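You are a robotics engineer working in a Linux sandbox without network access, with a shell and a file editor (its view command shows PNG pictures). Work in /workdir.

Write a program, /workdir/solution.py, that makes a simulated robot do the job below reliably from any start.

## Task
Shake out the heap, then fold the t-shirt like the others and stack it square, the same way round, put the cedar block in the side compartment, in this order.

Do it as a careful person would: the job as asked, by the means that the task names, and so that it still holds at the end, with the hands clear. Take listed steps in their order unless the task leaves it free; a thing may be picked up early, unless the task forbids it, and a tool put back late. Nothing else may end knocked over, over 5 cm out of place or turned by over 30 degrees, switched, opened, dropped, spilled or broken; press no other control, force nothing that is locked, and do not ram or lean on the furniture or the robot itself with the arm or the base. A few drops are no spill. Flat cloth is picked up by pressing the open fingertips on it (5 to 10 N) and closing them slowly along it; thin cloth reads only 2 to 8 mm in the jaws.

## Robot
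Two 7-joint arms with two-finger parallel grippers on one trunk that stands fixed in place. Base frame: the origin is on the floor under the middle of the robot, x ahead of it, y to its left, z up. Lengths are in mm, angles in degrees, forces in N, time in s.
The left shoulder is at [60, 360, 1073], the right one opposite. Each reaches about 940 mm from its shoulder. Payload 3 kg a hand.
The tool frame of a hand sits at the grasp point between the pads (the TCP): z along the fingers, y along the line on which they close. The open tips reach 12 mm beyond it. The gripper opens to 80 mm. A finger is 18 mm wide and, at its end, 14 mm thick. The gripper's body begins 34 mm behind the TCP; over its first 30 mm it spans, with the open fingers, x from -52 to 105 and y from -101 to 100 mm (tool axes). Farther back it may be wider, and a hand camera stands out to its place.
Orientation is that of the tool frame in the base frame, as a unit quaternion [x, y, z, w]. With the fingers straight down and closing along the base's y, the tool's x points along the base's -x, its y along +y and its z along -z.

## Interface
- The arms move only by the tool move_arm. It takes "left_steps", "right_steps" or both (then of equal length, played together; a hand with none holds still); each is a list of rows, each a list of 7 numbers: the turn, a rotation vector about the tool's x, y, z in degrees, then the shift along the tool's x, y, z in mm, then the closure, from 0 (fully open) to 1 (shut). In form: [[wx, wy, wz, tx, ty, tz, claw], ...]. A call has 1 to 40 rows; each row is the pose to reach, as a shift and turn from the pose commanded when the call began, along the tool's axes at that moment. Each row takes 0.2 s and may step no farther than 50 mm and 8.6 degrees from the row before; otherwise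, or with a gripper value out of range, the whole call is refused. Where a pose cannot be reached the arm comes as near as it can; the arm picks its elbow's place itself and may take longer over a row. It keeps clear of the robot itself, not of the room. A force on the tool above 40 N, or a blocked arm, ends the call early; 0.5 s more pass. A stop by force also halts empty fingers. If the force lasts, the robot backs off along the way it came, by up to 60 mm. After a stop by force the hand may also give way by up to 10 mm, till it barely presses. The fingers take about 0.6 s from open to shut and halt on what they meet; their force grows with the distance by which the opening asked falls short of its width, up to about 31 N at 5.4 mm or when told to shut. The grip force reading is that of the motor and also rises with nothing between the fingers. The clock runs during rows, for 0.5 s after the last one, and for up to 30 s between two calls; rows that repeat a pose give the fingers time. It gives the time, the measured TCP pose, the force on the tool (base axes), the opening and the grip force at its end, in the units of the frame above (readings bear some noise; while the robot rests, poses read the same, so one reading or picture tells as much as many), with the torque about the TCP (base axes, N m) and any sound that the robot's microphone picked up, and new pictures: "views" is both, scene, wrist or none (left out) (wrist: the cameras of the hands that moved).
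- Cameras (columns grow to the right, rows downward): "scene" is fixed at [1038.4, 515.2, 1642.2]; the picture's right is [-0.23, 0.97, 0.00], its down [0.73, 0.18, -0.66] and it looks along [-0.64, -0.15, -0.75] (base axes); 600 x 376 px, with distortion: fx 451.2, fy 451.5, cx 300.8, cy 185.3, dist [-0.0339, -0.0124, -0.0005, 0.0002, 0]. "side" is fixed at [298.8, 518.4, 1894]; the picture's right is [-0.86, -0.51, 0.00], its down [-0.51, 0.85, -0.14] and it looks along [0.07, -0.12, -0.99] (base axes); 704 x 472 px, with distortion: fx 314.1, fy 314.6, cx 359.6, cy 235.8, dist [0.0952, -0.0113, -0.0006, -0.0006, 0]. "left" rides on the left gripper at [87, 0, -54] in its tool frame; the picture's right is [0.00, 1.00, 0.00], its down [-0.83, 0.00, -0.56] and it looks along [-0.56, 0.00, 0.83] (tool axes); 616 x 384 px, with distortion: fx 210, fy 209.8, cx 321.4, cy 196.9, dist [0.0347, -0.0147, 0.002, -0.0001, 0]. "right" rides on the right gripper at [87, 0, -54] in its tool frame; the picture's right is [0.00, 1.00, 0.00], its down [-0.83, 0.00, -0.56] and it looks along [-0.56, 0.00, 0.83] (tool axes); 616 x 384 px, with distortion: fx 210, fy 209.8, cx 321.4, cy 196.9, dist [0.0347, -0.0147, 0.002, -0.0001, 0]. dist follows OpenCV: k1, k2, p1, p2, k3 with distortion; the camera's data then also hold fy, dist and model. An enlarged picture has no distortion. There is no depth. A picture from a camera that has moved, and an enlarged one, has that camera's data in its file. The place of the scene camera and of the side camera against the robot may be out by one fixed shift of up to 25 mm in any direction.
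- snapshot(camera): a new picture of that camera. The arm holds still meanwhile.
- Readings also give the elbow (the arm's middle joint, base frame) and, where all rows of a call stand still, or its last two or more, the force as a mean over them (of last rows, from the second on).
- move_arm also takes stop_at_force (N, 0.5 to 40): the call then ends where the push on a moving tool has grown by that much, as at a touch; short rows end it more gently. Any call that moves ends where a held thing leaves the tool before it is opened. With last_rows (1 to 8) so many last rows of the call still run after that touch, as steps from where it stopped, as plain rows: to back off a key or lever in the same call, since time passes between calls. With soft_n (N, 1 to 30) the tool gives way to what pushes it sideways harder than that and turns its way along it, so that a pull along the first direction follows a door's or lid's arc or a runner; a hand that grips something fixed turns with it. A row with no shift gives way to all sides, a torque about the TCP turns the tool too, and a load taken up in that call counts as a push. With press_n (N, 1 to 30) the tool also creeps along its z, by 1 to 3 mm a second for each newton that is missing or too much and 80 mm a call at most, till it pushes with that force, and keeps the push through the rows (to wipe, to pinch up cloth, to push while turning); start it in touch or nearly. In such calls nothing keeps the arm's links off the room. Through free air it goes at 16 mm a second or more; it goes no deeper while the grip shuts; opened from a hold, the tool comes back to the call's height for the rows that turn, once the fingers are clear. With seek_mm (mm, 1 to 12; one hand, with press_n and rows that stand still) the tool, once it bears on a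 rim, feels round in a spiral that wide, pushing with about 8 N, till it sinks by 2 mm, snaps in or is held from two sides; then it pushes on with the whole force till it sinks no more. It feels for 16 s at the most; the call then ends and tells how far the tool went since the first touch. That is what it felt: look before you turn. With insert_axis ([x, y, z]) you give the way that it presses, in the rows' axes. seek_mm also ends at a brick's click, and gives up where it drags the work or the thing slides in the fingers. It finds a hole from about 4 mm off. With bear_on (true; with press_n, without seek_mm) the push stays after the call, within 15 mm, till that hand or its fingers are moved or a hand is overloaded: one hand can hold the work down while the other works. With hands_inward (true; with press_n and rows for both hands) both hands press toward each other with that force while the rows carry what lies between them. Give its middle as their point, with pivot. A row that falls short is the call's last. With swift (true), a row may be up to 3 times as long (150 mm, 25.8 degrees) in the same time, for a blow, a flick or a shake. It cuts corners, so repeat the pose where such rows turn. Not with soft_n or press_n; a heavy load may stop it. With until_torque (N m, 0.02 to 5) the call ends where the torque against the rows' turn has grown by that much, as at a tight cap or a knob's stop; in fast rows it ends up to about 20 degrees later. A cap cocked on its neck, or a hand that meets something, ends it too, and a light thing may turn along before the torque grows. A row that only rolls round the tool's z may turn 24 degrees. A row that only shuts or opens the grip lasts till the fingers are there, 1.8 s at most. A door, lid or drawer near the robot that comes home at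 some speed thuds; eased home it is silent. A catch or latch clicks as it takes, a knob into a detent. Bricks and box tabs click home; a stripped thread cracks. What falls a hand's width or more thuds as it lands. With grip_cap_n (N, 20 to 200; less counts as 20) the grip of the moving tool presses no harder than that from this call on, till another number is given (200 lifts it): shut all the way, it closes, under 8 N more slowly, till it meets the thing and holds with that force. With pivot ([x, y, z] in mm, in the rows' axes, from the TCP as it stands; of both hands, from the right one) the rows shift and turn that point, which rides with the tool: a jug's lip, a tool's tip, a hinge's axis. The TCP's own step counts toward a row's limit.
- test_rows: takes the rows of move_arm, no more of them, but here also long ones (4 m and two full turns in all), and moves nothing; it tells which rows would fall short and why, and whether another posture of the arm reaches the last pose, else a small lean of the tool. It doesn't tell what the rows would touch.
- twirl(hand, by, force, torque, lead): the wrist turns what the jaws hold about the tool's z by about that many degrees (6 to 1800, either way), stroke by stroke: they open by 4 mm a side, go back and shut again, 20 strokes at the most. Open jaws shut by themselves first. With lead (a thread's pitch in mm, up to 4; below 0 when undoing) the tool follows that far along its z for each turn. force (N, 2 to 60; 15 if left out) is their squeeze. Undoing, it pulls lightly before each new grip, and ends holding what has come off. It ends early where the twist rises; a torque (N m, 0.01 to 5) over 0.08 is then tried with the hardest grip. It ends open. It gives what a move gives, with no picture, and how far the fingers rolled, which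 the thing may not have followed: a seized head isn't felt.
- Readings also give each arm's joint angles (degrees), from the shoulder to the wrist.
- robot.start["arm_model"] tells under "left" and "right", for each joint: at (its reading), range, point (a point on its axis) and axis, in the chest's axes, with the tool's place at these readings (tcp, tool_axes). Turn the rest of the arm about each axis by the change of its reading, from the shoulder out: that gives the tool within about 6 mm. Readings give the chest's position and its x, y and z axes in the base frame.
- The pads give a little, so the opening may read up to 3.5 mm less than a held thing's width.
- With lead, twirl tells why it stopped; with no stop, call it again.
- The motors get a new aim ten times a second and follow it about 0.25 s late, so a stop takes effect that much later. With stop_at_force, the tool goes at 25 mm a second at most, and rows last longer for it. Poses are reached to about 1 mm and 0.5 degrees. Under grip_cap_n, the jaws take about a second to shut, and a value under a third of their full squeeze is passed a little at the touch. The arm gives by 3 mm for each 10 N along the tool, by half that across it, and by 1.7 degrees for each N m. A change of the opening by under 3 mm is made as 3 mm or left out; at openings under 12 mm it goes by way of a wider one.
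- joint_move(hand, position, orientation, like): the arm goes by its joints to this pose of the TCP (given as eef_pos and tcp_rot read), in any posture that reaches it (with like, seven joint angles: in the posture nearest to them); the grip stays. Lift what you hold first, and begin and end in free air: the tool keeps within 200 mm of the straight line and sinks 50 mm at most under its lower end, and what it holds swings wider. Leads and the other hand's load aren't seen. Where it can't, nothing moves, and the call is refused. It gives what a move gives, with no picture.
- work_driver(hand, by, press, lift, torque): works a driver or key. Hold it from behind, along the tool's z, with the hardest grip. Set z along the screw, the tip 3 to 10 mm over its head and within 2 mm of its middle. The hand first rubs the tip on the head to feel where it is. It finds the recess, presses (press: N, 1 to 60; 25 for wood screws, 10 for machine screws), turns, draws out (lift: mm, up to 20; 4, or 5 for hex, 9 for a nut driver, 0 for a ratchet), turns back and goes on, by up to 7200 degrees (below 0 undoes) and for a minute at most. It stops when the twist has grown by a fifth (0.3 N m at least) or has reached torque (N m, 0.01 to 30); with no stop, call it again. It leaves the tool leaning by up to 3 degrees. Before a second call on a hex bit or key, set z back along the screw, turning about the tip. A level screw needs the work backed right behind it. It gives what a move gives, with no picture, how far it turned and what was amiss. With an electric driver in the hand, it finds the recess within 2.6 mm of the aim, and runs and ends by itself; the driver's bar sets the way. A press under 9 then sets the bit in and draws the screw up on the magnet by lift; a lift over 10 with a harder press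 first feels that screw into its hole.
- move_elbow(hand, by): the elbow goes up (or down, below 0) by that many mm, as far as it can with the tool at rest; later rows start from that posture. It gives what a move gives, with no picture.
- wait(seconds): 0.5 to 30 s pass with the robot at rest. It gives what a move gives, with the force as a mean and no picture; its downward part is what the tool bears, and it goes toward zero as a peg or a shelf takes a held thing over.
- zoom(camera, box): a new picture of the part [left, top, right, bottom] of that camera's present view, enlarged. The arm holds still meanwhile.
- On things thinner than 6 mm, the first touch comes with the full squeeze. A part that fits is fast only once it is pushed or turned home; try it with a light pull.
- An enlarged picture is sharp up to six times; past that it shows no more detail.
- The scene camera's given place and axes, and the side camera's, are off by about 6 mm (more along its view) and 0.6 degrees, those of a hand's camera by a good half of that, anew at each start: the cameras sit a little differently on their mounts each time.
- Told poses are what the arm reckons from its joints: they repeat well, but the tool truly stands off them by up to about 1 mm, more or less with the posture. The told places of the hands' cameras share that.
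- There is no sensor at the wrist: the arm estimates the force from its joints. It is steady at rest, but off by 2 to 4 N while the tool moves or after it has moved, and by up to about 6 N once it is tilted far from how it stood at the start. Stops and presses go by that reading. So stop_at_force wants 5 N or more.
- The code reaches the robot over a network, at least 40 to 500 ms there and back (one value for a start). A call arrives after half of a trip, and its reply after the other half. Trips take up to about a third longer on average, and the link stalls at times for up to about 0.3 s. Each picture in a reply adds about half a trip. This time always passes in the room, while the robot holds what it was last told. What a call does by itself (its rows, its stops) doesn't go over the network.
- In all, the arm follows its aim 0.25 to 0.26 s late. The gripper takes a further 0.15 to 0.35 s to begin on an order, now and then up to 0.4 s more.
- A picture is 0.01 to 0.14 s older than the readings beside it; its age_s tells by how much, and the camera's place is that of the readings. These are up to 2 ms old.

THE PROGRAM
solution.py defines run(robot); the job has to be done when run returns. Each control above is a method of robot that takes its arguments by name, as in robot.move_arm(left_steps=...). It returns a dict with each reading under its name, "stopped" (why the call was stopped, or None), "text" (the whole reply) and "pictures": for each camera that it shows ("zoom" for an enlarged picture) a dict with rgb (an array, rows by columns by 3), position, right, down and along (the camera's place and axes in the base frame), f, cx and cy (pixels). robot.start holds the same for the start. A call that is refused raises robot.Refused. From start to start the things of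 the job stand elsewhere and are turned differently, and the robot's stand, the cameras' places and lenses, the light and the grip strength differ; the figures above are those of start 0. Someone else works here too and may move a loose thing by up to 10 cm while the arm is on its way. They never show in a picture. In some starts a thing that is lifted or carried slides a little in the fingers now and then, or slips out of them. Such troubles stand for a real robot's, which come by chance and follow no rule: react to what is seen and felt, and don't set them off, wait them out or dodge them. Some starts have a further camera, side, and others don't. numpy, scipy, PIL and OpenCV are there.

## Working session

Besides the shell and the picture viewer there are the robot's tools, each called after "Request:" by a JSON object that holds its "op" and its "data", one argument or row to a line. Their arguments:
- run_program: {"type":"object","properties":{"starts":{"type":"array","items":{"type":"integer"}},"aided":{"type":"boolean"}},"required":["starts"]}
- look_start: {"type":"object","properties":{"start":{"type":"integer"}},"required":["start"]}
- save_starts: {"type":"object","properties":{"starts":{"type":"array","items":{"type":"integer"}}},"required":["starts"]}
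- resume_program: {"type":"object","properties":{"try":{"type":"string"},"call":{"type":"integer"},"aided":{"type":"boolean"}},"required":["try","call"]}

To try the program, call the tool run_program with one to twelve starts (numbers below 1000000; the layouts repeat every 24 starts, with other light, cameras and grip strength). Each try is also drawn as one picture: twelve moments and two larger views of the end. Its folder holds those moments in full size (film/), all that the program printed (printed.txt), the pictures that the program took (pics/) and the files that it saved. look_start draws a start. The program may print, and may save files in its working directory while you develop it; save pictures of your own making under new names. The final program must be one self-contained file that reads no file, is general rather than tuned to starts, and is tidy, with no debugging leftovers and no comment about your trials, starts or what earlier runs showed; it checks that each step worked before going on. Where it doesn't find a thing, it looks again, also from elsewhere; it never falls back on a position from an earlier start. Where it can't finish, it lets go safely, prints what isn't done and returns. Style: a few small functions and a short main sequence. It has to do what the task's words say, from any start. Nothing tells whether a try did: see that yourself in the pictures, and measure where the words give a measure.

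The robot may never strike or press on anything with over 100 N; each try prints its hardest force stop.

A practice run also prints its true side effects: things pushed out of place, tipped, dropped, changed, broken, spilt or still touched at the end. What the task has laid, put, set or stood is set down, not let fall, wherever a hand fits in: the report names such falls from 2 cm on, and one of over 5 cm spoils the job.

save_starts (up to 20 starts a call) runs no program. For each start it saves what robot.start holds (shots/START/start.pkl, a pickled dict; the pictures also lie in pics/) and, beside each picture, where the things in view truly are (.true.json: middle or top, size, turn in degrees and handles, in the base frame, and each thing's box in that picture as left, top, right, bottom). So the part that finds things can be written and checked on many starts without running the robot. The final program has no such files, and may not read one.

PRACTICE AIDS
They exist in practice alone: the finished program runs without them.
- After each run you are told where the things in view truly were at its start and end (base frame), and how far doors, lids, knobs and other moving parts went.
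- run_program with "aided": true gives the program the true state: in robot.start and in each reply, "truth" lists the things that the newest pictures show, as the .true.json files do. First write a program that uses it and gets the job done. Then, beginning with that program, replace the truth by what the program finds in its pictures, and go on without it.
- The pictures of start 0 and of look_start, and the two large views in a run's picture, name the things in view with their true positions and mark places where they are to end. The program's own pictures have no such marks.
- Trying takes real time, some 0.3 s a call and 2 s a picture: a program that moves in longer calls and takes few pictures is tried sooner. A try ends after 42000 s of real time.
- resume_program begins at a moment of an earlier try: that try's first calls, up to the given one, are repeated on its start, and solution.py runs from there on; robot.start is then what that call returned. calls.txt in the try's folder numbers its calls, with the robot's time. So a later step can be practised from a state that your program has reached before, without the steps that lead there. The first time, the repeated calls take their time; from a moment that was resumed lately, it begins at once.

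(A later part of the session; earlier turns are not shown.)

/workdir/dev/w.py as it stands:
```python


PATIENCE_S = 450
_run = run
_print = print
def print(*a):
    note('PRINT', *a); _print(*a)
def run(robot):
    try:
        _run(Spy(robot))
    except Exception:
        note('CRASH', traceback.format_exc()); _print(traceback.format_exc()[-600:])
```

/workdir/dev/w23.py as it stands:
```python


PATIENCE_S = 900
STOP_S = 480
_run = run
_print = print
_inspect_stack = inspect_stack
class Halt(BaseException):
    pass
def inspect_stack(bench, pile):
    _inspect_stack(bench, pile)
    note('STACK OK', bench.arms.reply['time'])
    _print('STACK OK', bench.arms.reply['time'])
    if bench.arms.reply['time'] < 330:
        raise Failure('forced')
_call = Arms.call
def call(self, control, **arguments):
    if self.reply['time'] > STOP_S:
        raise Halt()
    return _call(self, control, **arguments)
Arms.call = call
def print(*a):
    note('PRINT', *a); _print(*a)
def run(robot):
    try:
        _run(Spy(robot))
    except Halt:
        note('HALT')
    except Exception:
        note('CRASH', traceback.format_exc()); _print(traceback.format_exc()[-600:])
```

```bash
cd /workdir && wc -l dev/core.py dev/see.py dev/job.py dev/dbg.py dev/w.py dev/w23.py && cat dev/core.py
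```

```text
  321 dev/core.py
  218 dev/see.py
  721 dev/job.py
   30 dev/dbg.py
   12 dev/w.py
   30 dev/w23.py
 1332 total
"""Shake out a t-shirt, fold it, stack it on the pile and put the cedar block away.

Lengths are in mm and angles in degrees, in the base frame; heights count from the table top.
A hand's pose is the vector [x, y, z, yaw, lean_x, lean_y, claw]: yaw is the heading in which its
camera looks, and the lean is the level direction in which its fingers point, times their angle
from straight down. A site is [x, y, heading]; a spot is (ahead, leftward) from a site.
"""
from contextlib import suppress
from itertools import product

import cv2
import numpy as np
from scipy import ndimage
from scipy.spatial.transform import Rotation

TABLE = 780.0
TRAY_HEIGHT, TRAY_FLOOR, TRAY_WALL, COMPARTMENT = 22, 5, 146, 113
PILE_HEIGHT, FOLDED_SIZE = 46, np.array([229, 189])
BLOCK = (70, 34, 22)
SLEEVE_SPAN = 450
STRIP_WIDTH, FOLD_LINE, LAYING = 160, 226, (121, -86)
LIFT_GAP, LIFT_TILT, LIFT_SKEW = 116, 14, -2
STRIP_AREA, TRAY_AREA = ((-200, 226), (-88, 88)), ((-150, 155), (-150, 150))
PATIENCE_S = 750

HANDS = ("left", "right")
SIDE = {"left": 1, "right": -1}
OTHER = {"left": "right", "right": "left"}
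SHOULDER = {h: np.array([60.0, 360.0 * SIDE[h], 1073.0]) for h in HANDS}
MIN_SPAN, MAX_SPAN = 240.0, 706.0
ELBOW_OUT = np.array([-1, 0.2, 1, 0, -1, 0.25, 0.7])
CAMERA = np.array([87, 0, -54])
HAND_CORNERS = np.array([[x, y, z] for x, w, z in ((-32, 101, -34), (32, 101, -34), (105, 30, -38), (-52, 25, -34))
                         for y in (-w, w)], float)
OPEN, WIDE, BROAD, PINCH, LOOSE, SHUT = 0.0, 0.15, 0.27, 0.5, 0.7, 1.0


class Failure(Exception):
    """A step did not work."""


# ---------------------------------------------------------------- geometry

def norm(v):
    return np.linalg.norm(v, axis=-1)


def unit(v):
    return np.asarray(v, float) / np.maximum(norm(v), 1e-9)[..., None]


def way(angle):
    return np.stack([np.cos(np.radians(angle)), np.sin(np.radians(angle))], -1)


def heading(v):
    return np.degrees(np.arctan2(v[1], v[0]))


def wrap(angle, period=360):
    return (angle + period / 2) % period - period / 2


def above(xy, height):
    return np.array([xy[0], xy[1], TABLE + height])


def places(site, spots):
    """Where a list of spots lies, for one site or for many."""
    spots, angle = np.asarray(spots, float), site[..., 2:]
    return site[..., None, :2] + spots[:, :1] * way(angle) + spots[:, 1:] * way(angle + 90)


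def place(site, ahead, aside=0):
    return places(site, [(ahead, aside)])[..., 0, :]


def site_at(site, ahead, aside=0, turn=0):
    return np.concatenate([place(site, ahead, aside), site[..., 2:] + turn], -1)


def spots_of(site, points):
    """(ahead, leftward) of a list of points, from one site or from many."""
    offset = points - site[..., None, :2]
    return [(offset * way(site[..., 2:] + turn)).sum(-1) for turn in (0, 90)]


def spot_of(site, point):
    return np.ravel(spots_of(site, point[None, :2]))


def grid(ahead, aside):
    aheads, asides = (np.linspace(*ends, int(np.ptp(ends) / 30) + 2) for ends in (ahead, aside))
    return [(a, b) for a in aheads for b in asides]


def outside(site, ahead, aside, points):
    """How far points lie outside a rectangle of spots."""
    a, b = spots_of(site, points)
    return np.max([min(ahead) - a, a - max(ahead), min(aside) - b, b - max(aside)], 0)


# ---------------------------------------------------------------- poses

def pose(point, yaw, lean=(0, 0), claw=OPEN):
    return np.array([*point, yaw, *lean, claw], float)


def shifted(q, by=(0, 0, 0), claw=None):
    return pose(q[:3] + by, q[3], q[4:6], q[6] if claw is None else claw)


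def rotation(q):
    lean = cv2.Rodrigues(np.radians([q[5], -q[4], 0.0]))[0]
    (c, s) = way(q[3])
    return lean @ np.array([[-c, -s, 0], [-s, c, 0], [0, 0, -1]])


def radius(hand, point):
    return norm(np.asarray(point)[..., :2] - SHOULDER[hand][:2])


def azimuth(hand, point):
    return heading(point[:2] - SHOULDER[hand][:2])


def span(hand, q):
    """Distance from the shoulder to the wrist's middle."""
    fingers = rotation(q)[:, 2]
    flange = q[:3] - 207 * fingers - SHOULDER[hand]
    along = flange @ fingers
    return np.hypot(along, norm(flange - along * fingers) - 88)


def feasible_yaw(hand, point, yaw):
    """The nearest yaw that the last joint allows."""
    out = azimuth(hand, point)
    return out + SIDE[hand] * np.clip(SIDE[hand] * (yaw - out), -180, 90)


def posture(hand, q):
    """Joint angles that reach about this pose with the elbow straight up."""
    fingers = rotation(q)[:, 2]
    flange = q[:3] - 207 * fingers - SHOULDER[hand]
    tilt = q[4:6] @ unit(flange[:2])
    wrist = np.array([norm(flange[:2]), flange[2]]) - 88 * way(tilt)
    far = np.clip(norm(wrist), 200, 718)
    upper = 75.4 - heading(wrist) - np.degrees(np.arccos((far ** 2 - 47624) / (653.2 * far)))
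    elbow = 206.8 - np.degrees(np.arccos((260960 - far ** 2) / 256577))
    return [-SIDE[hand] * heading(flange), upper, 0, elbow, 0, 180 - upper - elbow + tilt,
            SIDE[hand] * (q[3] - azimuth(hand, q))]


def reaching(hand, point, yaw, floor=0, lean=(0, 0)):
    """The holding pose at a point, drawn in if it is too far off.

    It leans outward as far as it must to reach, and to keep the wrist on the arm's own side.
    """
    out, least = way(azimuth(hand, point)), np.clip((40 - SIDE[hand] * point[1]) / 10, 3, 21)
    for pull in range(0, 400, 5):
        for angle in np.arange(least, 45 + (point[2] - TABLE) / 6, 3):
            q = pose(point - [*(out * pull), 0], feasible_yaw(hand, point, yaw), lean + out * angle, SHUT)
            q[2] = max(q[2], TABLE + floor + 8 - (HAND_CORNERS @ rotation(q)[2]).min())
            if span(hand, q) < MAX_SPAN:
                return q
    raise Failure("a place is out of reach")


def gripping(hand, point, closing, yaw_wish, twist=90, tilts=range(-36, 25, 3)):
    """The pose whose fingertips come down level at a point and close along a heading, give or take a twist."""
    options = []
    for off in range(-twist, twist + 1, 10):
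        for yaw in wrap(closing + 90, 180) + off + np.arange(-360, 361, 180):
            for tilt in tilts if abs(feasible_yaw(hand, point, yaw) - yaw) < 10 else ():
                q = pose(point, yaw, way(yaw) * tilt, PINCH)
                strain = max(span(hand, q) - MAX_SPAN, MIN_SPAN - span(hand, q), 0)
                if strain < 12:
                    options.append((2 * abs(off) + abs(tilt) + 0.4 * abs(wrap(yaw - yaw_wish)) + 5 * strain, q))
    if not options:
        raise Failure("a place to grip is out of reach")
    return min(options, key=lambda option: option[0])[1]


def viewing(hand, target, height, yaw=None):
    """The pose whose camera looks at a point from as nearly overhead as the arm reaches."""
    out = way(azimuth(hand, target))
    yaw = azimuth(hand, target) if yaw is None else feasible_yaw(hand, target, yaw)
    for back in range(int(min(radius(hand, target) - 400, 0)), 900, 15):
        q = pose((0, 0, 0), yaw, out * np.degrees(np.arctan2(back, height)) - 21 * way(yaw))
        q[:3] = target + [*(-out * back), height] - rotation(q) @ CAMERA
        if span(hand, q) < MAX_SPAN - 15:
            return q
    raise Failure("a place is too far off to look at")


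# ---------------------------------------------------------------- motion

def rows_between(start, stop, step):
    """Rows from one pose of each hand to another; they are short where a hand comes down near the table."""
    change, shares = stop - start, np.linspace(0, 1, 100)
    size = np.maximum(norm(change[:, :3]), 5.7 * (abs(change[:, 3]) + norm(change[:, 4:6])) * min(step / 30, 1)).max()
    low = np.maximum(TABLE + 75 - start[:, 2] - shares[:, None] * change[:, 2], 0).max(1)
    count = shares * size / step + (np.maximum.accumulate(low) - low[0]) / 25
    rows = start + np.interp(np.linspace(0, count[-1], int(count[-1]) + 2)[1:], count, shares)[:, None, None] * change
    rows[:, :, 6] = stop[:, 6]
    return list(rows)


class Arms:
    """The robot, moved through lists of poses."""

    def __init__(self, robot):
        self.robot, self.reply = robot, robot.start
        self.claw = dict.fromkeys(HANDS, OPEN)
        self.lens = {h: self.photo(h) for h in HANDS}

    def call(self, control, **arguments):
        try:
            return getattr(self.robot, control)(**arguments)
        except self.robot.Refused as refusal:
            raise Failure(refusal) from None

    def __getitem__(self, hand):
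        """The hand's measured pose."""
        point = np.array(self.reply[hand + "_eef_pos"], float)
        axes = Rotation.from_quat(self.reply[hand + "_tcp_rot"]).as_matrix()
        lean = unit(axes[:2, 2]) * np.degrees(np.arctan2(norm(axes[:2, 2]), -axes[2, 2]))
        upright = rotation(pose(point, 0, lean)).T @ axes
        guess = azimuth(hand, point) + SIDE[hand] * self.reply[hand + "_joint angles"][6]
        return pose(point, guess + wrap(-heading(upright[:, 0]) - guess), lean, self.claw[hand])

    def opening(self, hand):
        return self.reply[hand + "_opening"]

    def holds(self, hand, least=0.35):
        return self.claw[hand] == SHUT and self.opening(hand) > least

    def grip(self, hands, claw):
        """Open or shut the fingers and move nothing else."""
        self.reply = self.call("move_arm", **{h + "_steps": [[0, 0, 0, 0, 0, 0, claw]] for h in hands})
        self.claw.update(dict.fromkeys(hands, claw))

    def play(self, paths, **options):
        """Run equally long lists of up to 40 poses, one a row. Returns why they were stopped, if so."""
        steps = {}
        for hand, path in paths.items():
            now = self[hand]
            axes = rotation(now)
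            steps[hand + "_steps"] = [[*Rotation.from_matrix(axes.T @ rotation(q)).as_rotvec(degrees=True).tolist(),
                                       *((q[:3] - now[:3]) @ axes).tolist(), float(q[6])] for q in path]
        self.reply = self.call("move_arm", **steps, **options)
        self.claw.update({hand: path[-1][6] for hand, path in paths.items()})
        return self.reply["stopped"]

    def swing(self, hand, q, elbow_out):
        """Go to a pose by the joints, the elbow swung outward by an angle. Returns whether the hand got there."""
        with suppress(Failure):
            self.reply = self.call("joint_move", hand=hand, position=q[:3].tolist(),
                                   orientation=Rotation.from_matrix(rotation(q)).as_quat().tolist(),
                                   like=(posture(hand, q) + elbow_out * ELBOW_OUT).tolist())
            return norm(self[hand][:3] - q[:3]) < 10
        return False

    def move(self, goals, step=45.0, **options):
        """Take each hand through its list of poses, all in step. Returns True if a touch ended the move."""
        hands = list(goals)
        stops = np.stack([goals[h] for h in hands], 1)
        if step > 48:
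            options["swift"] = True
        parted = False
        for _ in range(6):
            rows, legs = [np.array([self[h] for h in hands])], []
            for leg, stop in enumerate(stops):
                rows += rows_between(rows[-1], stop, step)
                legs += [leg] * (len(rows) - 1 - len(legs))
            rows = np.array(rows[1:41])
            stopped = self.play(dict(zip(hands, rows.swapaxes(0, 1))), **options)
            if "other arm" in self.reply["text"] and not parted:
                parted = True
                for hand in (h for h in HANDS if self[h][2] > TABLE + 100):
                    self.swing(hand, self[hand], 35)
            elif stopped:
                if "stop_at_force" in options:
                    return True
                raise Failure(stopped)
            miss = norm(np.concatenate([rows, stops[-1:]])[:, :, :4] - [self[h][:4] for h in hands]).max(1)
            if miss[-1] < 10 and len(legs) <= 40:
                return False
            stops = stops[legs[np.argmin(miss[:-1])]:]
        raise Failure("an arm could not get where it was to go")

    def go(self, hand, q, elbow_out=0):
        """Take an empty hand to a pose in free air, by the joints if it has to turn far or to shift its elbow."""
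        if self[hand][2] < TABLE + 100:
            self.move({hand: [shifted(self[hand], (0, 0, 100))]})
        joints = self.reply[hand + "_joint angles"]
        by_joints = elbow_out or abs(q[3] - self[hand][3]) > 70 or abs(joints[2] * np.sin(np.radians(joints[1]))) > 12
        if not (by_joints and self.swing(hand, q, elbow_out) and self.claw[hand] == q[6]):
            self.move({hand: [q]}, step=90)

    def let_go(self, hands):
        """Open the fingers a little, and fully once they are clear."""
        self.grip(hands, LOOSE)
        clear = {h: shifted(self[h], (0, 0, 15) - 45 * rotation(self[h])[:, 2]) for h in hands}
        with suppress(Failure):
            self.move({h: [q, shifted(q, (0, 0, 70), OPEN)] for h, q in clear.items()})

    def photo(self, hand, centre=None, size=0):
        """A picture from a hand's camera, enlarged round a circle if one is given."""
        if centre is None:
            return self.call("snapshot", camera=hand)["pictures"][hand]
        q = self[hand]
        axes = rotation(q)
        camera = dict(self.lens[hand], position=q[:3] + axes @ CAMERA,
                      right=axes[:, 1], down=axes @ [-0.83, 0, -0.56], along=axes @ [-0.56, 0, 0.83])
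        pixels = project(camera, [centre + [*(way(a) * size), 0] for a in range(0, 360, 30)])
        frame = np.array(camera["rgb"].shape[1::-1])
        half = frame * np.clip((np.ptp(pixels, axis=0) / frame).max(), 0.17, 1) / 2
        middle = np.clip((pixels.min(0) + pixels.max(0)) / 2, half, frame - half)
        box = np.round([*(middle - half), *(middle + half)]).astype(int).tolist()
        return self.call("zoom", camera=hand, box=box)["pictures"]["zoom"]
```

```bash
cd /workdir && sed -n 1,420p dev/job.py
```

```text
# ---------------------------------------------------------------- the table

class Bench:
    """What is known of the table and the things on it, and the arms that work there.

    `hanger` is the site of a shoulder of the shirt, heading out of the cloth, or None while none is known.
    """

    def __init__(self, arms, nearer):
        self.arms, self.hanger = arms, None
        self.rest = {h: viewing(h, above((640 - nearer, (400 - nearer) * SIDE[h]), 0), 480, 0) for h in HANDS}
        self.lookouts = {"left": pose(self.rest["left"][:3], 85, 5 * way(85)), "right": viewing("right", above((680, 0), 0), 480, 0)}
        self.look_round()
        self.map_table()
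        pile = self.patch("red")
        hand = nearest_hand(pile)
        self.rest[hand] = viewing(hand, above(pile, 0), 440)
        self.photograph(self.rest)
        self.map_table()
        pile = self.patch("red")
        picture = arms.photo(hand, above(pile, TRAY_HEIGHT), 260)
        self.home = self.tray = find_tray(picture, pile, range(0, 360, 3))
        pile = find_pile(picture, self.tray)
        self.pile_spot = (*spot_of(self.tray, pile), wrap(pile[2] - self.tray[2]))
        self.shirt, self.block = self.patch("yellow"), self.likeliest_block()
        self.map_room()
        note("bench", self.home, pile, self.shirt, self.block)

    def photograph(self, poses):
        self.arms.move({h: [q] for h, q in poses.items()}, step=100)
        self.pictures += [self.arms.photo(h) for h in poses]
        self.plans = [Plan(picture, above((500, 100), 0), (700, 1200), 4) for picture in self.pictures]

    def look_round(self):
        """Take new pictures of the whole table from several places."""
        self.pictures = []
        for hand in reversed(HANDS):
            self.withdraw(hand)
        for poses in (self.rest, self.lookouts):
            self.photograph(poses)

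    def map_table(self):
        """Work out where the table top lies and where it is bare."""
        self.plan = self.plans[0]
        self.near = np.minimum(*(radius(h, self.plan.xy) for h in HANDS)) < 950
        bare = np.any([bare_wood(plan) for plan in self.plans], 0)
        heap = max((largest(plan.yellow & self.near, 6) for plan in self.plans), key=np.sum)
        labels, _ = ndimage.label(bare)
        overlap = np.bincount(labels[bare & convex_hull(largest(bare) | heap)], minlength=labels.max() + 1)
        self.bare = bare & ((overlap > 0.2 * np.bincount(labels.ravel())) | (overlap > 1000))[labels]
        self.inland = distance_inside(convex_hull(self.bare), self.plan.cell)

    def patch(self, colour):
        """The middle of the largest patch of a colour on the table within reach."""
        patches = [largest(getattr(plan, colour) & self.near & (self.inland > -100), 6) for plan in self.plans]
        patches = [self.plan.xy[p].mean(0) for p in patches if p.sum() > max(0.6 * max(map(np.sum, patches)), 900)]
        if not patches:
            raise Failure(f"no {colour} shirt is to be seen")
        return np.median(patches, 0)

    def likeliest_block(self):
        finds = []
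        for picture in self.pictures:
            plan = Plan(picture, above((600, 100), BLOCK[2]), (400, 800), 3.5)
            allowed = (self.depth(plan.xy) > 10) & (norm(plan.xy - picture["position"][:2]) < 550)
            finds.append(find_block(plan, allowed & (outside(self.tray, *TRAY_AREA, plan.xy) > 12), range(0, 180, 10)))
        note("blocks", *[(round(float(s), 2), site) for s, site in finds])
        return max(finds, key=lambda find: sum(max(s, 0) for s, site in finds if norm(site[:2] - find[1][:2]) < 25) + find[0])[1]

    def map_room(self):
        """Work out how far each place is from the things that stay; the heap and the tray do not count."""
        xy = self.plan.xy
        heap = np.sum([plan.yellow for plan in self.plans], 0) >= 0.5 * np.maximum(np.sum([plan.seen for plan in self.plans], 0), 1)
        heap = ndimage.binary_dilation(largest(heap & (norm(xy - self.shirt) < 250)), iterations=6)
        taken = (self.inland > 12) & ~self.bare & ~heap & (outside(self.home, *TRAY_AREA, xy) > 30)
        taken = ndimage.binary_opening(taken) | (outside(self.block, (-35, 35), (-17, 17), xy) < 4)
        self.clear = distance_inside(~taken, self.plan.cell)

    def depth(self, points):
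        """How far points lie inside the table's edge."""
        return self.plan.value(self.inland, points)

    def room(self, points, tray=True):
        """How far points lie from other things; an overlap counts fourfold."""
        room = self.plan.value(self.clear, points)
        for site in (self.home, self.tray) if tray else ():
            room = np.minimum(room, outside(site, *TRAY_AREA, points))
        return np.minimum(room, 4 * room)

    def leeway(self, hand, points):
        """How far points lie from the other hand's arm at its rest."""
        arm = np.linspace(SHOULDER[OTHER[hand]][:2], self.rest[OTHER[hand]][:2], 7)
        return norm(points[..., None, :] - arm).min(-1)

    def level(self, point):
        """The height of the cloth at a point: on the table or on the pile."""
        return 8 + PILE_HEIGHT * (outside(self.tray, *TRAY_AREA, point[None, :2])[0] < -15)

    def hindrance(self, hand, points, level):
        """By how much points are too far off, too near the table's edge or too near other things to be gripped."""
        shortfalls = radius(hand, points) - 812, 25 - self.depth(points), 45 - self.room(points, tray=level < TRAY_HEIGHT)
        return np.maximum(shortfalls, 0).max(0)

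    def check_clear(self, point, level):
        if self.room(point[None], tray=False)[0] < -20 and level < TRAY_HEIGHT:
            raise Failure("something else stands where the shirt seems to be")

    def pile(self, tray):
        return site_at(tray, *self.pile_spot)

    def withdraw(self, hand):
        if not self.arms.holds(hand) and norm(self.arms[hand][:3] - self.rest[hand][:3]) > 20:
            self.arms.go(hand, self.rest[hand])

    def look(self, point, size, height, hand=None):
        """An enlarged picture of a circle round a point, from above."""
        hand = hand or min(HANDS, key=lambda h: norm(self.rest[h][:2] - point[:2]))
        self.withdraw(OTHER[hand])
        with suppress(Failure):
            self.arms.go(hand, viewing(hand, above(point, height), max(300, 1.7 * size)))
        return self.arms.photo(hand, above(point, height), size)


def nearest_hand(point):
    return min(HANDS, key=lambda h: radius(h, point))


def study_table(arms):
    for nearer in (0, 60):
        with suppress(Failure):
            return Bench(arms, nearer)
    return Bench(arms, 120)


# ---------------------------------------------------------------- choosing where to work

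def best_sites(margins, count=1):
    """The sites that keep all of margins(*sites) widest."""
    random = np.random.default_rng(0)
    sites = random.uniform([250, -800, -180], [950, 900, 180], (4000 * count ** 2, count, 3))
    for spread in 0.8 ** np.arange(16):
        narrowest = np.array([m.reshape(len(sites), -1).min(1) for m in margins(*sites.swapaxes(0, 1))])
        order = np.argsort(np.logaddexp.reduce(-narrowest / 12, 0))[:80]
        best, margin = sites[order[0]], narrowest[:, order[0]]
        sites = np.vstack([sites[order], np.repeat(sites[order], 12, 0) + random.normal(size=(960, count, 3)) * spread * [60, 60, 20]])
    note("site", best.ravel(), np.round(margin).astype(int))
    return best


def reach(hand, points, limit, least=380):
    """How far points lie within a hand's reach, and not too near either shoulder."""
    return np.min([limit - radius(hand, points), radius(hand, points) - least, radius(OTHER[hand], points) - 235], 0)


def apart(left, right):
    """How far each of two hands at these points keeps to its own side of the other's arm."""
    margins = []
    for hand, own, other in (("left", left, right), ("right", right, left)):
        out, offset = unit(own - SHOULDER[hand][:2]), other - own
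        margins.append(SIDE[hand] * (offset[..., 0] * out[..., 1] - offset[..., 1] * out[..., 0])
                       + np.maximum((offset * out).sum(-1), 0))
    return np.minimum(*margins)


def plan_trail(bench, holder, taker, run):
    """Where one hand can draw the shirt out, for itself or the other to take the trailing tip."""
    held_up = taker == "left"

    def margins(site):
        tip, end = places(site, [(10, 0), (50, 0)] if held_up else [(50, 0), (140, 0)]), place(site, run)
        yield from (reach(holder, site[..., :2], 900), reach(holder, end, 900 if held_up else 880), reach(taker, tip, 810))
        yield from (bench.room(places(site, grid((-45, run) if held_up else (0, run + 50), (-70, 70)))), bench.depth(tip) - 50)
        yield bench.depth(end) + 60 if held_up else 2 * (bench.depth(places(site, [(120, 0), (run, 0)])) - 90)
        yield bench.leeway(holder, places(site, [(0, 0), (150, 0)])) - 220
        if holder == "right":
            yield apart(tip[..., 0, :], end) - 120 if held_up else 55 - 70 * way(site[..., 2])[..., 1]
    return best_sites(margins)[0]


def plan_run_up(bench, hand, site):
    """Where a hand can begin to drag the shirt toward a site: as far off and as straight behind it as there is room."""
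    def worth(turn, length):
        entry = site_at(site, 0, turn=turn)
        start, lane = place(entry, -length), places(entry, grid((-length, 0), (-50, 50)))
        room = min(bench.room(lane, tray=False).min(), reach(hand, start, 900, 280), bench.leeway(hand, start) - 215, 0)
        return room + (length - abs(turn)) / 10
    turn, length = max(product(range(-60, 61, 20), (0, 50, 100, 150)), key=lambda option: worth(*option))
    note("run-up", turn, length, round(worth(turn, length)))
    return place(site_at(site, 0, turn=turn), -length)


def plan_spread(bench, side, gap, run, cloth, pinches):
    """Where both hands can lay the shirt down along a site, the left one on the given side of it."""
    def margins(site):
        tracks = {h: places(site, [(0, side * SIDE[h] * gap / 2), (run, side * SIDE[h] * gap / 2)]) for h in HANDS}
        yield from (reach(h, tracks[h], np.array([915, 900 if run < 300 else 865])) for h in HANDS)
        yield from (apart(*tracks.values()) - 120, bench.room(places(site, cloth)), bench.depth(places(site, cloth)) + 60)
        for hand, spot in pinches.items():
            yield from (reach(hand, place(site, *spot), 810), bench.depth(place(site, *spot)) - 45)
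    return best_sites(margins)[0]


def tray_margins(bench, tray, strip):
    """The margins of a site for the tray: a free way there, firm support, and the pile within reach of both hands."""
    points = places(tray, grid(*TRAY_AREA))
    for share in (0, 0.25, 0.5, 0.75):
        on_its_way = points + share * (places(bench.home, grid(*TRAY_AREA)) - points)
        yield np.minimum(bench.room(on_its_way, tray=False), 2 * outside(strip, *STRIP_AREA, on_its_way))
    yield 2 * outside(tray, *TRAY_AREA, places(strip, grid(*STRIP_AREA)))
    yield from (3 * (bench.depth(tray[..., :2]) - 68), 3 * (70 - abs(wrap(tray[..., 2] - bench.home[2]))))
    yield reach(nearest_hand(bench.home), place(tray, TRAY_WALL), 780, 255)
    laying = {h: places(bench.pile(tray), [(ahead, SIDE[h] * LIFT_GAP / 2) for ahead in LAYING]) for h in HANDS}
    yield from (reach(h, laying[h], np.array([925, 900]), 315) for h in HANDS)
    yield apart(*laying.values()) - 30


def plan_strip(bench):
    """Where to fold the strip, so that the tray can come near enough to take it."""
    def margins(strip, tray):
        points = places(strip, grid(*STRIP_AREA))
        yield from (bench.room(points), (bench.depth(points) + 110) / 2.5)
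        yield 2 * (bench.depth(places(strip, [(0, -55), (0, 55), (200, -55), (200, 55)])) - 25)
        folding = {h: places(strip, [(195 * SIDE[h], 85), (195 * SIDE[h], -110)]) for h in HANDS}
        lifting = {h: place(strip, 0, 103 * SIDE[h]) for h in HANDS}
        for h in HANDS:
            yield from (reach(h, folding[h], np.array([870, 922]), 330), 1.5 * reach(h, lifting[h], 795))
        yield from (apart(*folding.values()) - 90, apart(*lifting.values()) - 80)
        yield from tray_margins(bench, tray, strip)
    return best_sites(margins, 2)[0]


# ---------------------------------------------------------------- handling cloth

def pinch(arms, poses, thickness=1.5, elbow_out=0):
    """Press the open fingertips on cloth and close them along it; once more, wider, if they catch less than a thickness."""
    for hand, q in poses.items():
        arms.go(hand, shifted(q, -130 * rotation(q)[:, 2]), elbow_out)
    for push, least in ((8, thickness), (10, 0.6)):
        arms.move({h: [q] for h, q in poses.items()}, step=35)
        if any(arms[h][2] > q[2] + 7 for h, q in poses.items()):
            raise Failure("a finger came down on something hard")
        shares = [0, *np.linspace(0, 1, round(11 - 10 * min(q[6] for q in poses.values()))), 1]
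        if arms.play({h: [shifted(arms[h], (*way(q[3]) * 0.6 * (row % 2), 0), np.interp(share, (0, 1), (q[6], SHUT)))
                          for row, share in enumerate(shares)] for h, q in poses.items()}, press_n=push):
            arms.grip(poses, SHUT)
        poses = {h: shifted(q, claw=max(q[6] - 0.12, OPEN)) for h, q in poses.items() if not arms.holds(h, least)}
        if not poses:
            return
        arms.grip(poses, float(min(q[6] for q in poses.values())))
    raise Failure("the fingers caught no cloth")


def check_hold(arms, hands):
    if not all(arms.holds(h) for h in hands):
        raise Failure("the shirt slipped from the fingers")


def shake(arms, hands):
    arms.move({h: [shifted(arms[h], (0, 0, -90 * low)) for low in (1, 1, 0, 0) * 2] for h in hands}, step=100)
    check_hold(arms, hands)


def held_line(arms):
    """The middle between the hands, the heading from the right one to the left one, and their distance."""
    left, right = arms["left"][:3], arms["right"][:3]
    return (left + right)[:2] / 2, heading(left - right), norm(left - right)


def carry(arms, stops, across, gap, floor=0, tilt=0, **options):
    """Move both hands through (middle, height) stops, a gap apart along the heading `across`."""
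    here, now, _ = held_line(arms)
    turn = wrap(across - now)
    height = (arms["left"][2] + arms["right"][2]) / 2 - TABLE
    shares = np.linspace(0, 1, int(abs(turn) / 20) + 2)[1:]
    stops = ([(here + s * (stops[0][0] - here), height + s * (stops[0][1] - height), s * turn) for s in shares]
             + [(middle, height, turn) for middle, height in stops[1:]])
    goals = {h: [] for h in HANDS}
    for middle, height, turned in stops:
        outward = {h: SIDE[h] * way(now + turned) for h in HANDS}
        for _ in range(3):
            points = {h: above(middle + outward[h] * gap / 2, height) for h in HANDS}
            poses = {h: reaching(h, points[h], arms[h][3] + turned, floor, -tilt * outward[h]) for h in HANDS}
            middle = middle + sum(poses[h][:2] - points[h][:2] for h in HANDS)
        for h in HANDS:
            goals[h].append(poses[h])
    arms.move(goals, **options)
    check_hold(arms, HANDS)


def hang_out(arms, middle, across, height, shortest, longest):
    """Raise what both hands hold, bring it over a place, pull it taut and shake it. Returns its taut length."""
    here, now, gap = held_line(arms)
    gap, length = min(gap, longest - 40) - 10, 0
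    carry(arms, [(here, height)], now, gap)
    carry(arms, [(middle, height)], across, gap)
    for _ in range(4):
        carry(arms, [(middle, height)], across, longest, stop_at_force=6)
        before, length = length, held_line(arms)[2]
        note("taut", round(gap), round(length))
        carry(arms, [(middle, height)], across, length - 10)
        if not before + 8 < length < shortest:
            break
    shake(arms, HANDS)
    return length


def lay_down(arms, site, hang, low):
    """Lay what hangs between both hands down along a site, its lower edge first."""
    _, across, gap = held_line(arms)
    carry(arms, [(site[:2], hang + 10)] + [(site[:2], hang)] * 2 + [(place(site, hang - low), low)], across, gap - 5, step=35)


def trail(bench, hand, taker, hang, stops):
    """Lift the shirt with one hand, shake it, and drag it from a height through (ahead, height) stops.

    Its lowest tip trails behind. Returns the site that the stops count from.
    """
    arms, run = bench.arms, stops[-1][0]
    site = plan_trail(bench, hand, taker, run)
    start, yaw = plan_run_up(bench, hand, site), azimuth(hand, site)
    bench.withdraw(OTHER[hand])
    arms.move({hand: [reaching(hand, above(arms[hand], 570), arms[hand][3])]})
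    shake(arms, [hand])
    arms.move({hand: [reaching(hand, above(start, height), yaw) for height in (565, hang, hang)]})
    bench.shirt = place(site, 0.7 * run)
    arms.move({hand: [reaching(hand, above(place(site, ahead), height), yaw) for ahead, height in stops]}, step=40)
    check_hold(arms, [hand])
    return site


def put_down(bench, hand, hang=470):
    """Shake the shirt with the hand that holds it, drag it straight and let go. Returns the site of its lowest tip."""
    site = trail(bench, hand, "right", hang, [(150, hang - 80), (350, max(hang - 215, 30)), (350, 30)])
    bench.arms.let_go([hand])
    return site_at(site, 120, turn=180)


def take_edge(bench, hand, site, lane=200):
    """Pinch the shirt just inside its foremost point in a lane along a site; farther in if that catches nothing."""
    level = bench.level(site)
    for size in (32, 55):
        cloth = Cloth(bench.look(site, 200, level, hand), above(site, level), 300)
        bench.shirt = cloth.points.mean(0)
        ahead, aside = spots_of(site, cloth.outline)
        edge = cloth.outline[np.argmax(ahead - 2 * np.maximum(abs(aside) - lane, 0) - 3 * bench.hindrance(hand, cloth.outline, level))]
        point = cloth.inside(edge, size)
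        note("tip", hand, point, size, bench.hindrance(hand, edge[None], level))
        bench.check_clear(point, level)
        out = azimuth(hand, point)
        closing = 90 + (out if size < 40 else heading(edge - point))
        with suppress(Failure):
            return pinch(bench.arms, {hand: gripping(hand, above(point, level + 16), closing, out)})
    raise Failure("the edge of the shirt could not be picked up")


def hand_for(point):
    return "right" if radius("right", point) < 800 else nearest_hand(point)


def locate_shirt(bench):
    """The points that the shirt covers, seen from above it."""
    for _ in range(4):
        level, before = bench.level(bench.shirt) + 17, bench.shirt
        try:
            points = Cloth(bench.look(before, 300, level, hand_for(before)), above(before, level), 420).points
        except Failure:
            bench.look_round()
            bench.shirt = bench.patch("yellow")
            continue
        bench.shirt = points.mean(0)
        if norm(before - bench.shirt) < 150:
            return points
    raise Failure("the shirt does not stay where it is seen")


def grab_heap(bench):
    """Take hold of the shirt by its middle. Returns the hand, and how far the shirt will hang down from it."""
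    arms, points = bench.arms, locate_shirt(bench)
    hand, level = hand_for(bench.shirt), bench.level(bench.shirt)
    point = points[np.argmin(norm(points - bench.shirt) + 5 * bench.hindrance(hand, points, level))]
    bench.check_clear(point, level)
    out = azimuth(hand, point)
    q = shifted(gripping(hand, above(point, level + 34), out + 90, out), claw=OPEN)
    bench.withdraw(OTHER[hand])
    arms.go(hand, shifted(q, (0, 0, 100)))
    arms.move({hand: [shifted(q, (0, 0, 40))]})
    arms.move({hand: [q]}, stop_at_force=8)
    arms.grip([hand], SHUT)
    if not arms.holds(hand, 1.5):
        arms.grip([hand], PINCH)
        pinch(arms, {hand: arms[hand]})
    return hand, min(norm(points - point).max() + 95 + 2 * norm(point - bench.shirt), 470)


# ---------------------------------------------------------------- the tray

def locate_tray(bench):
    """Look where the tray stands. Returns the picture."""
    picture = bench.look(bench.tray, 250, TRAY_HEIGHT, nearest_hand(bench.home))
    bench.tray = find_tray(picture, bench.tray, bench.tray[2] + np.arange(-45, 46, 3))
    return picture


def tray_is_at(bench, site, slack=15):
    return norm(bench.tray[:2] - site[:2]) < slack and abs(wrap(bench.tray[2] - site[2])) < slack / 3


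def push_tray(bench, goal):
    """Take the tray by the outer wall of its side compartment and slide it toward a site."""
    arms, hand, tray = bench.arms, nearest_hand(bench.home), bench.tray
    turn = wrap(goal[2] - tray[2])
    walls = [above(place(site, TRAY_WALL), 21) for site in (tray, goal)]
    start = gripping(hand, walls[0], tray[2], azimuth(hand, walls[0]) - 45 * SIDE[hand] - turn / 2, twist=0)
    end = gripping(hand, walls[1], goal[2], start[3] + turn, twist=0)
    for q, site in ((start, tray), (end, goal)):
        q[4:6] -= 12 * way(site[2])
    arms.go(hand, shifted(start, (0, 0, 110)))
    arms.move({hand: [shifted(start, (0, 0, 25))]})
```

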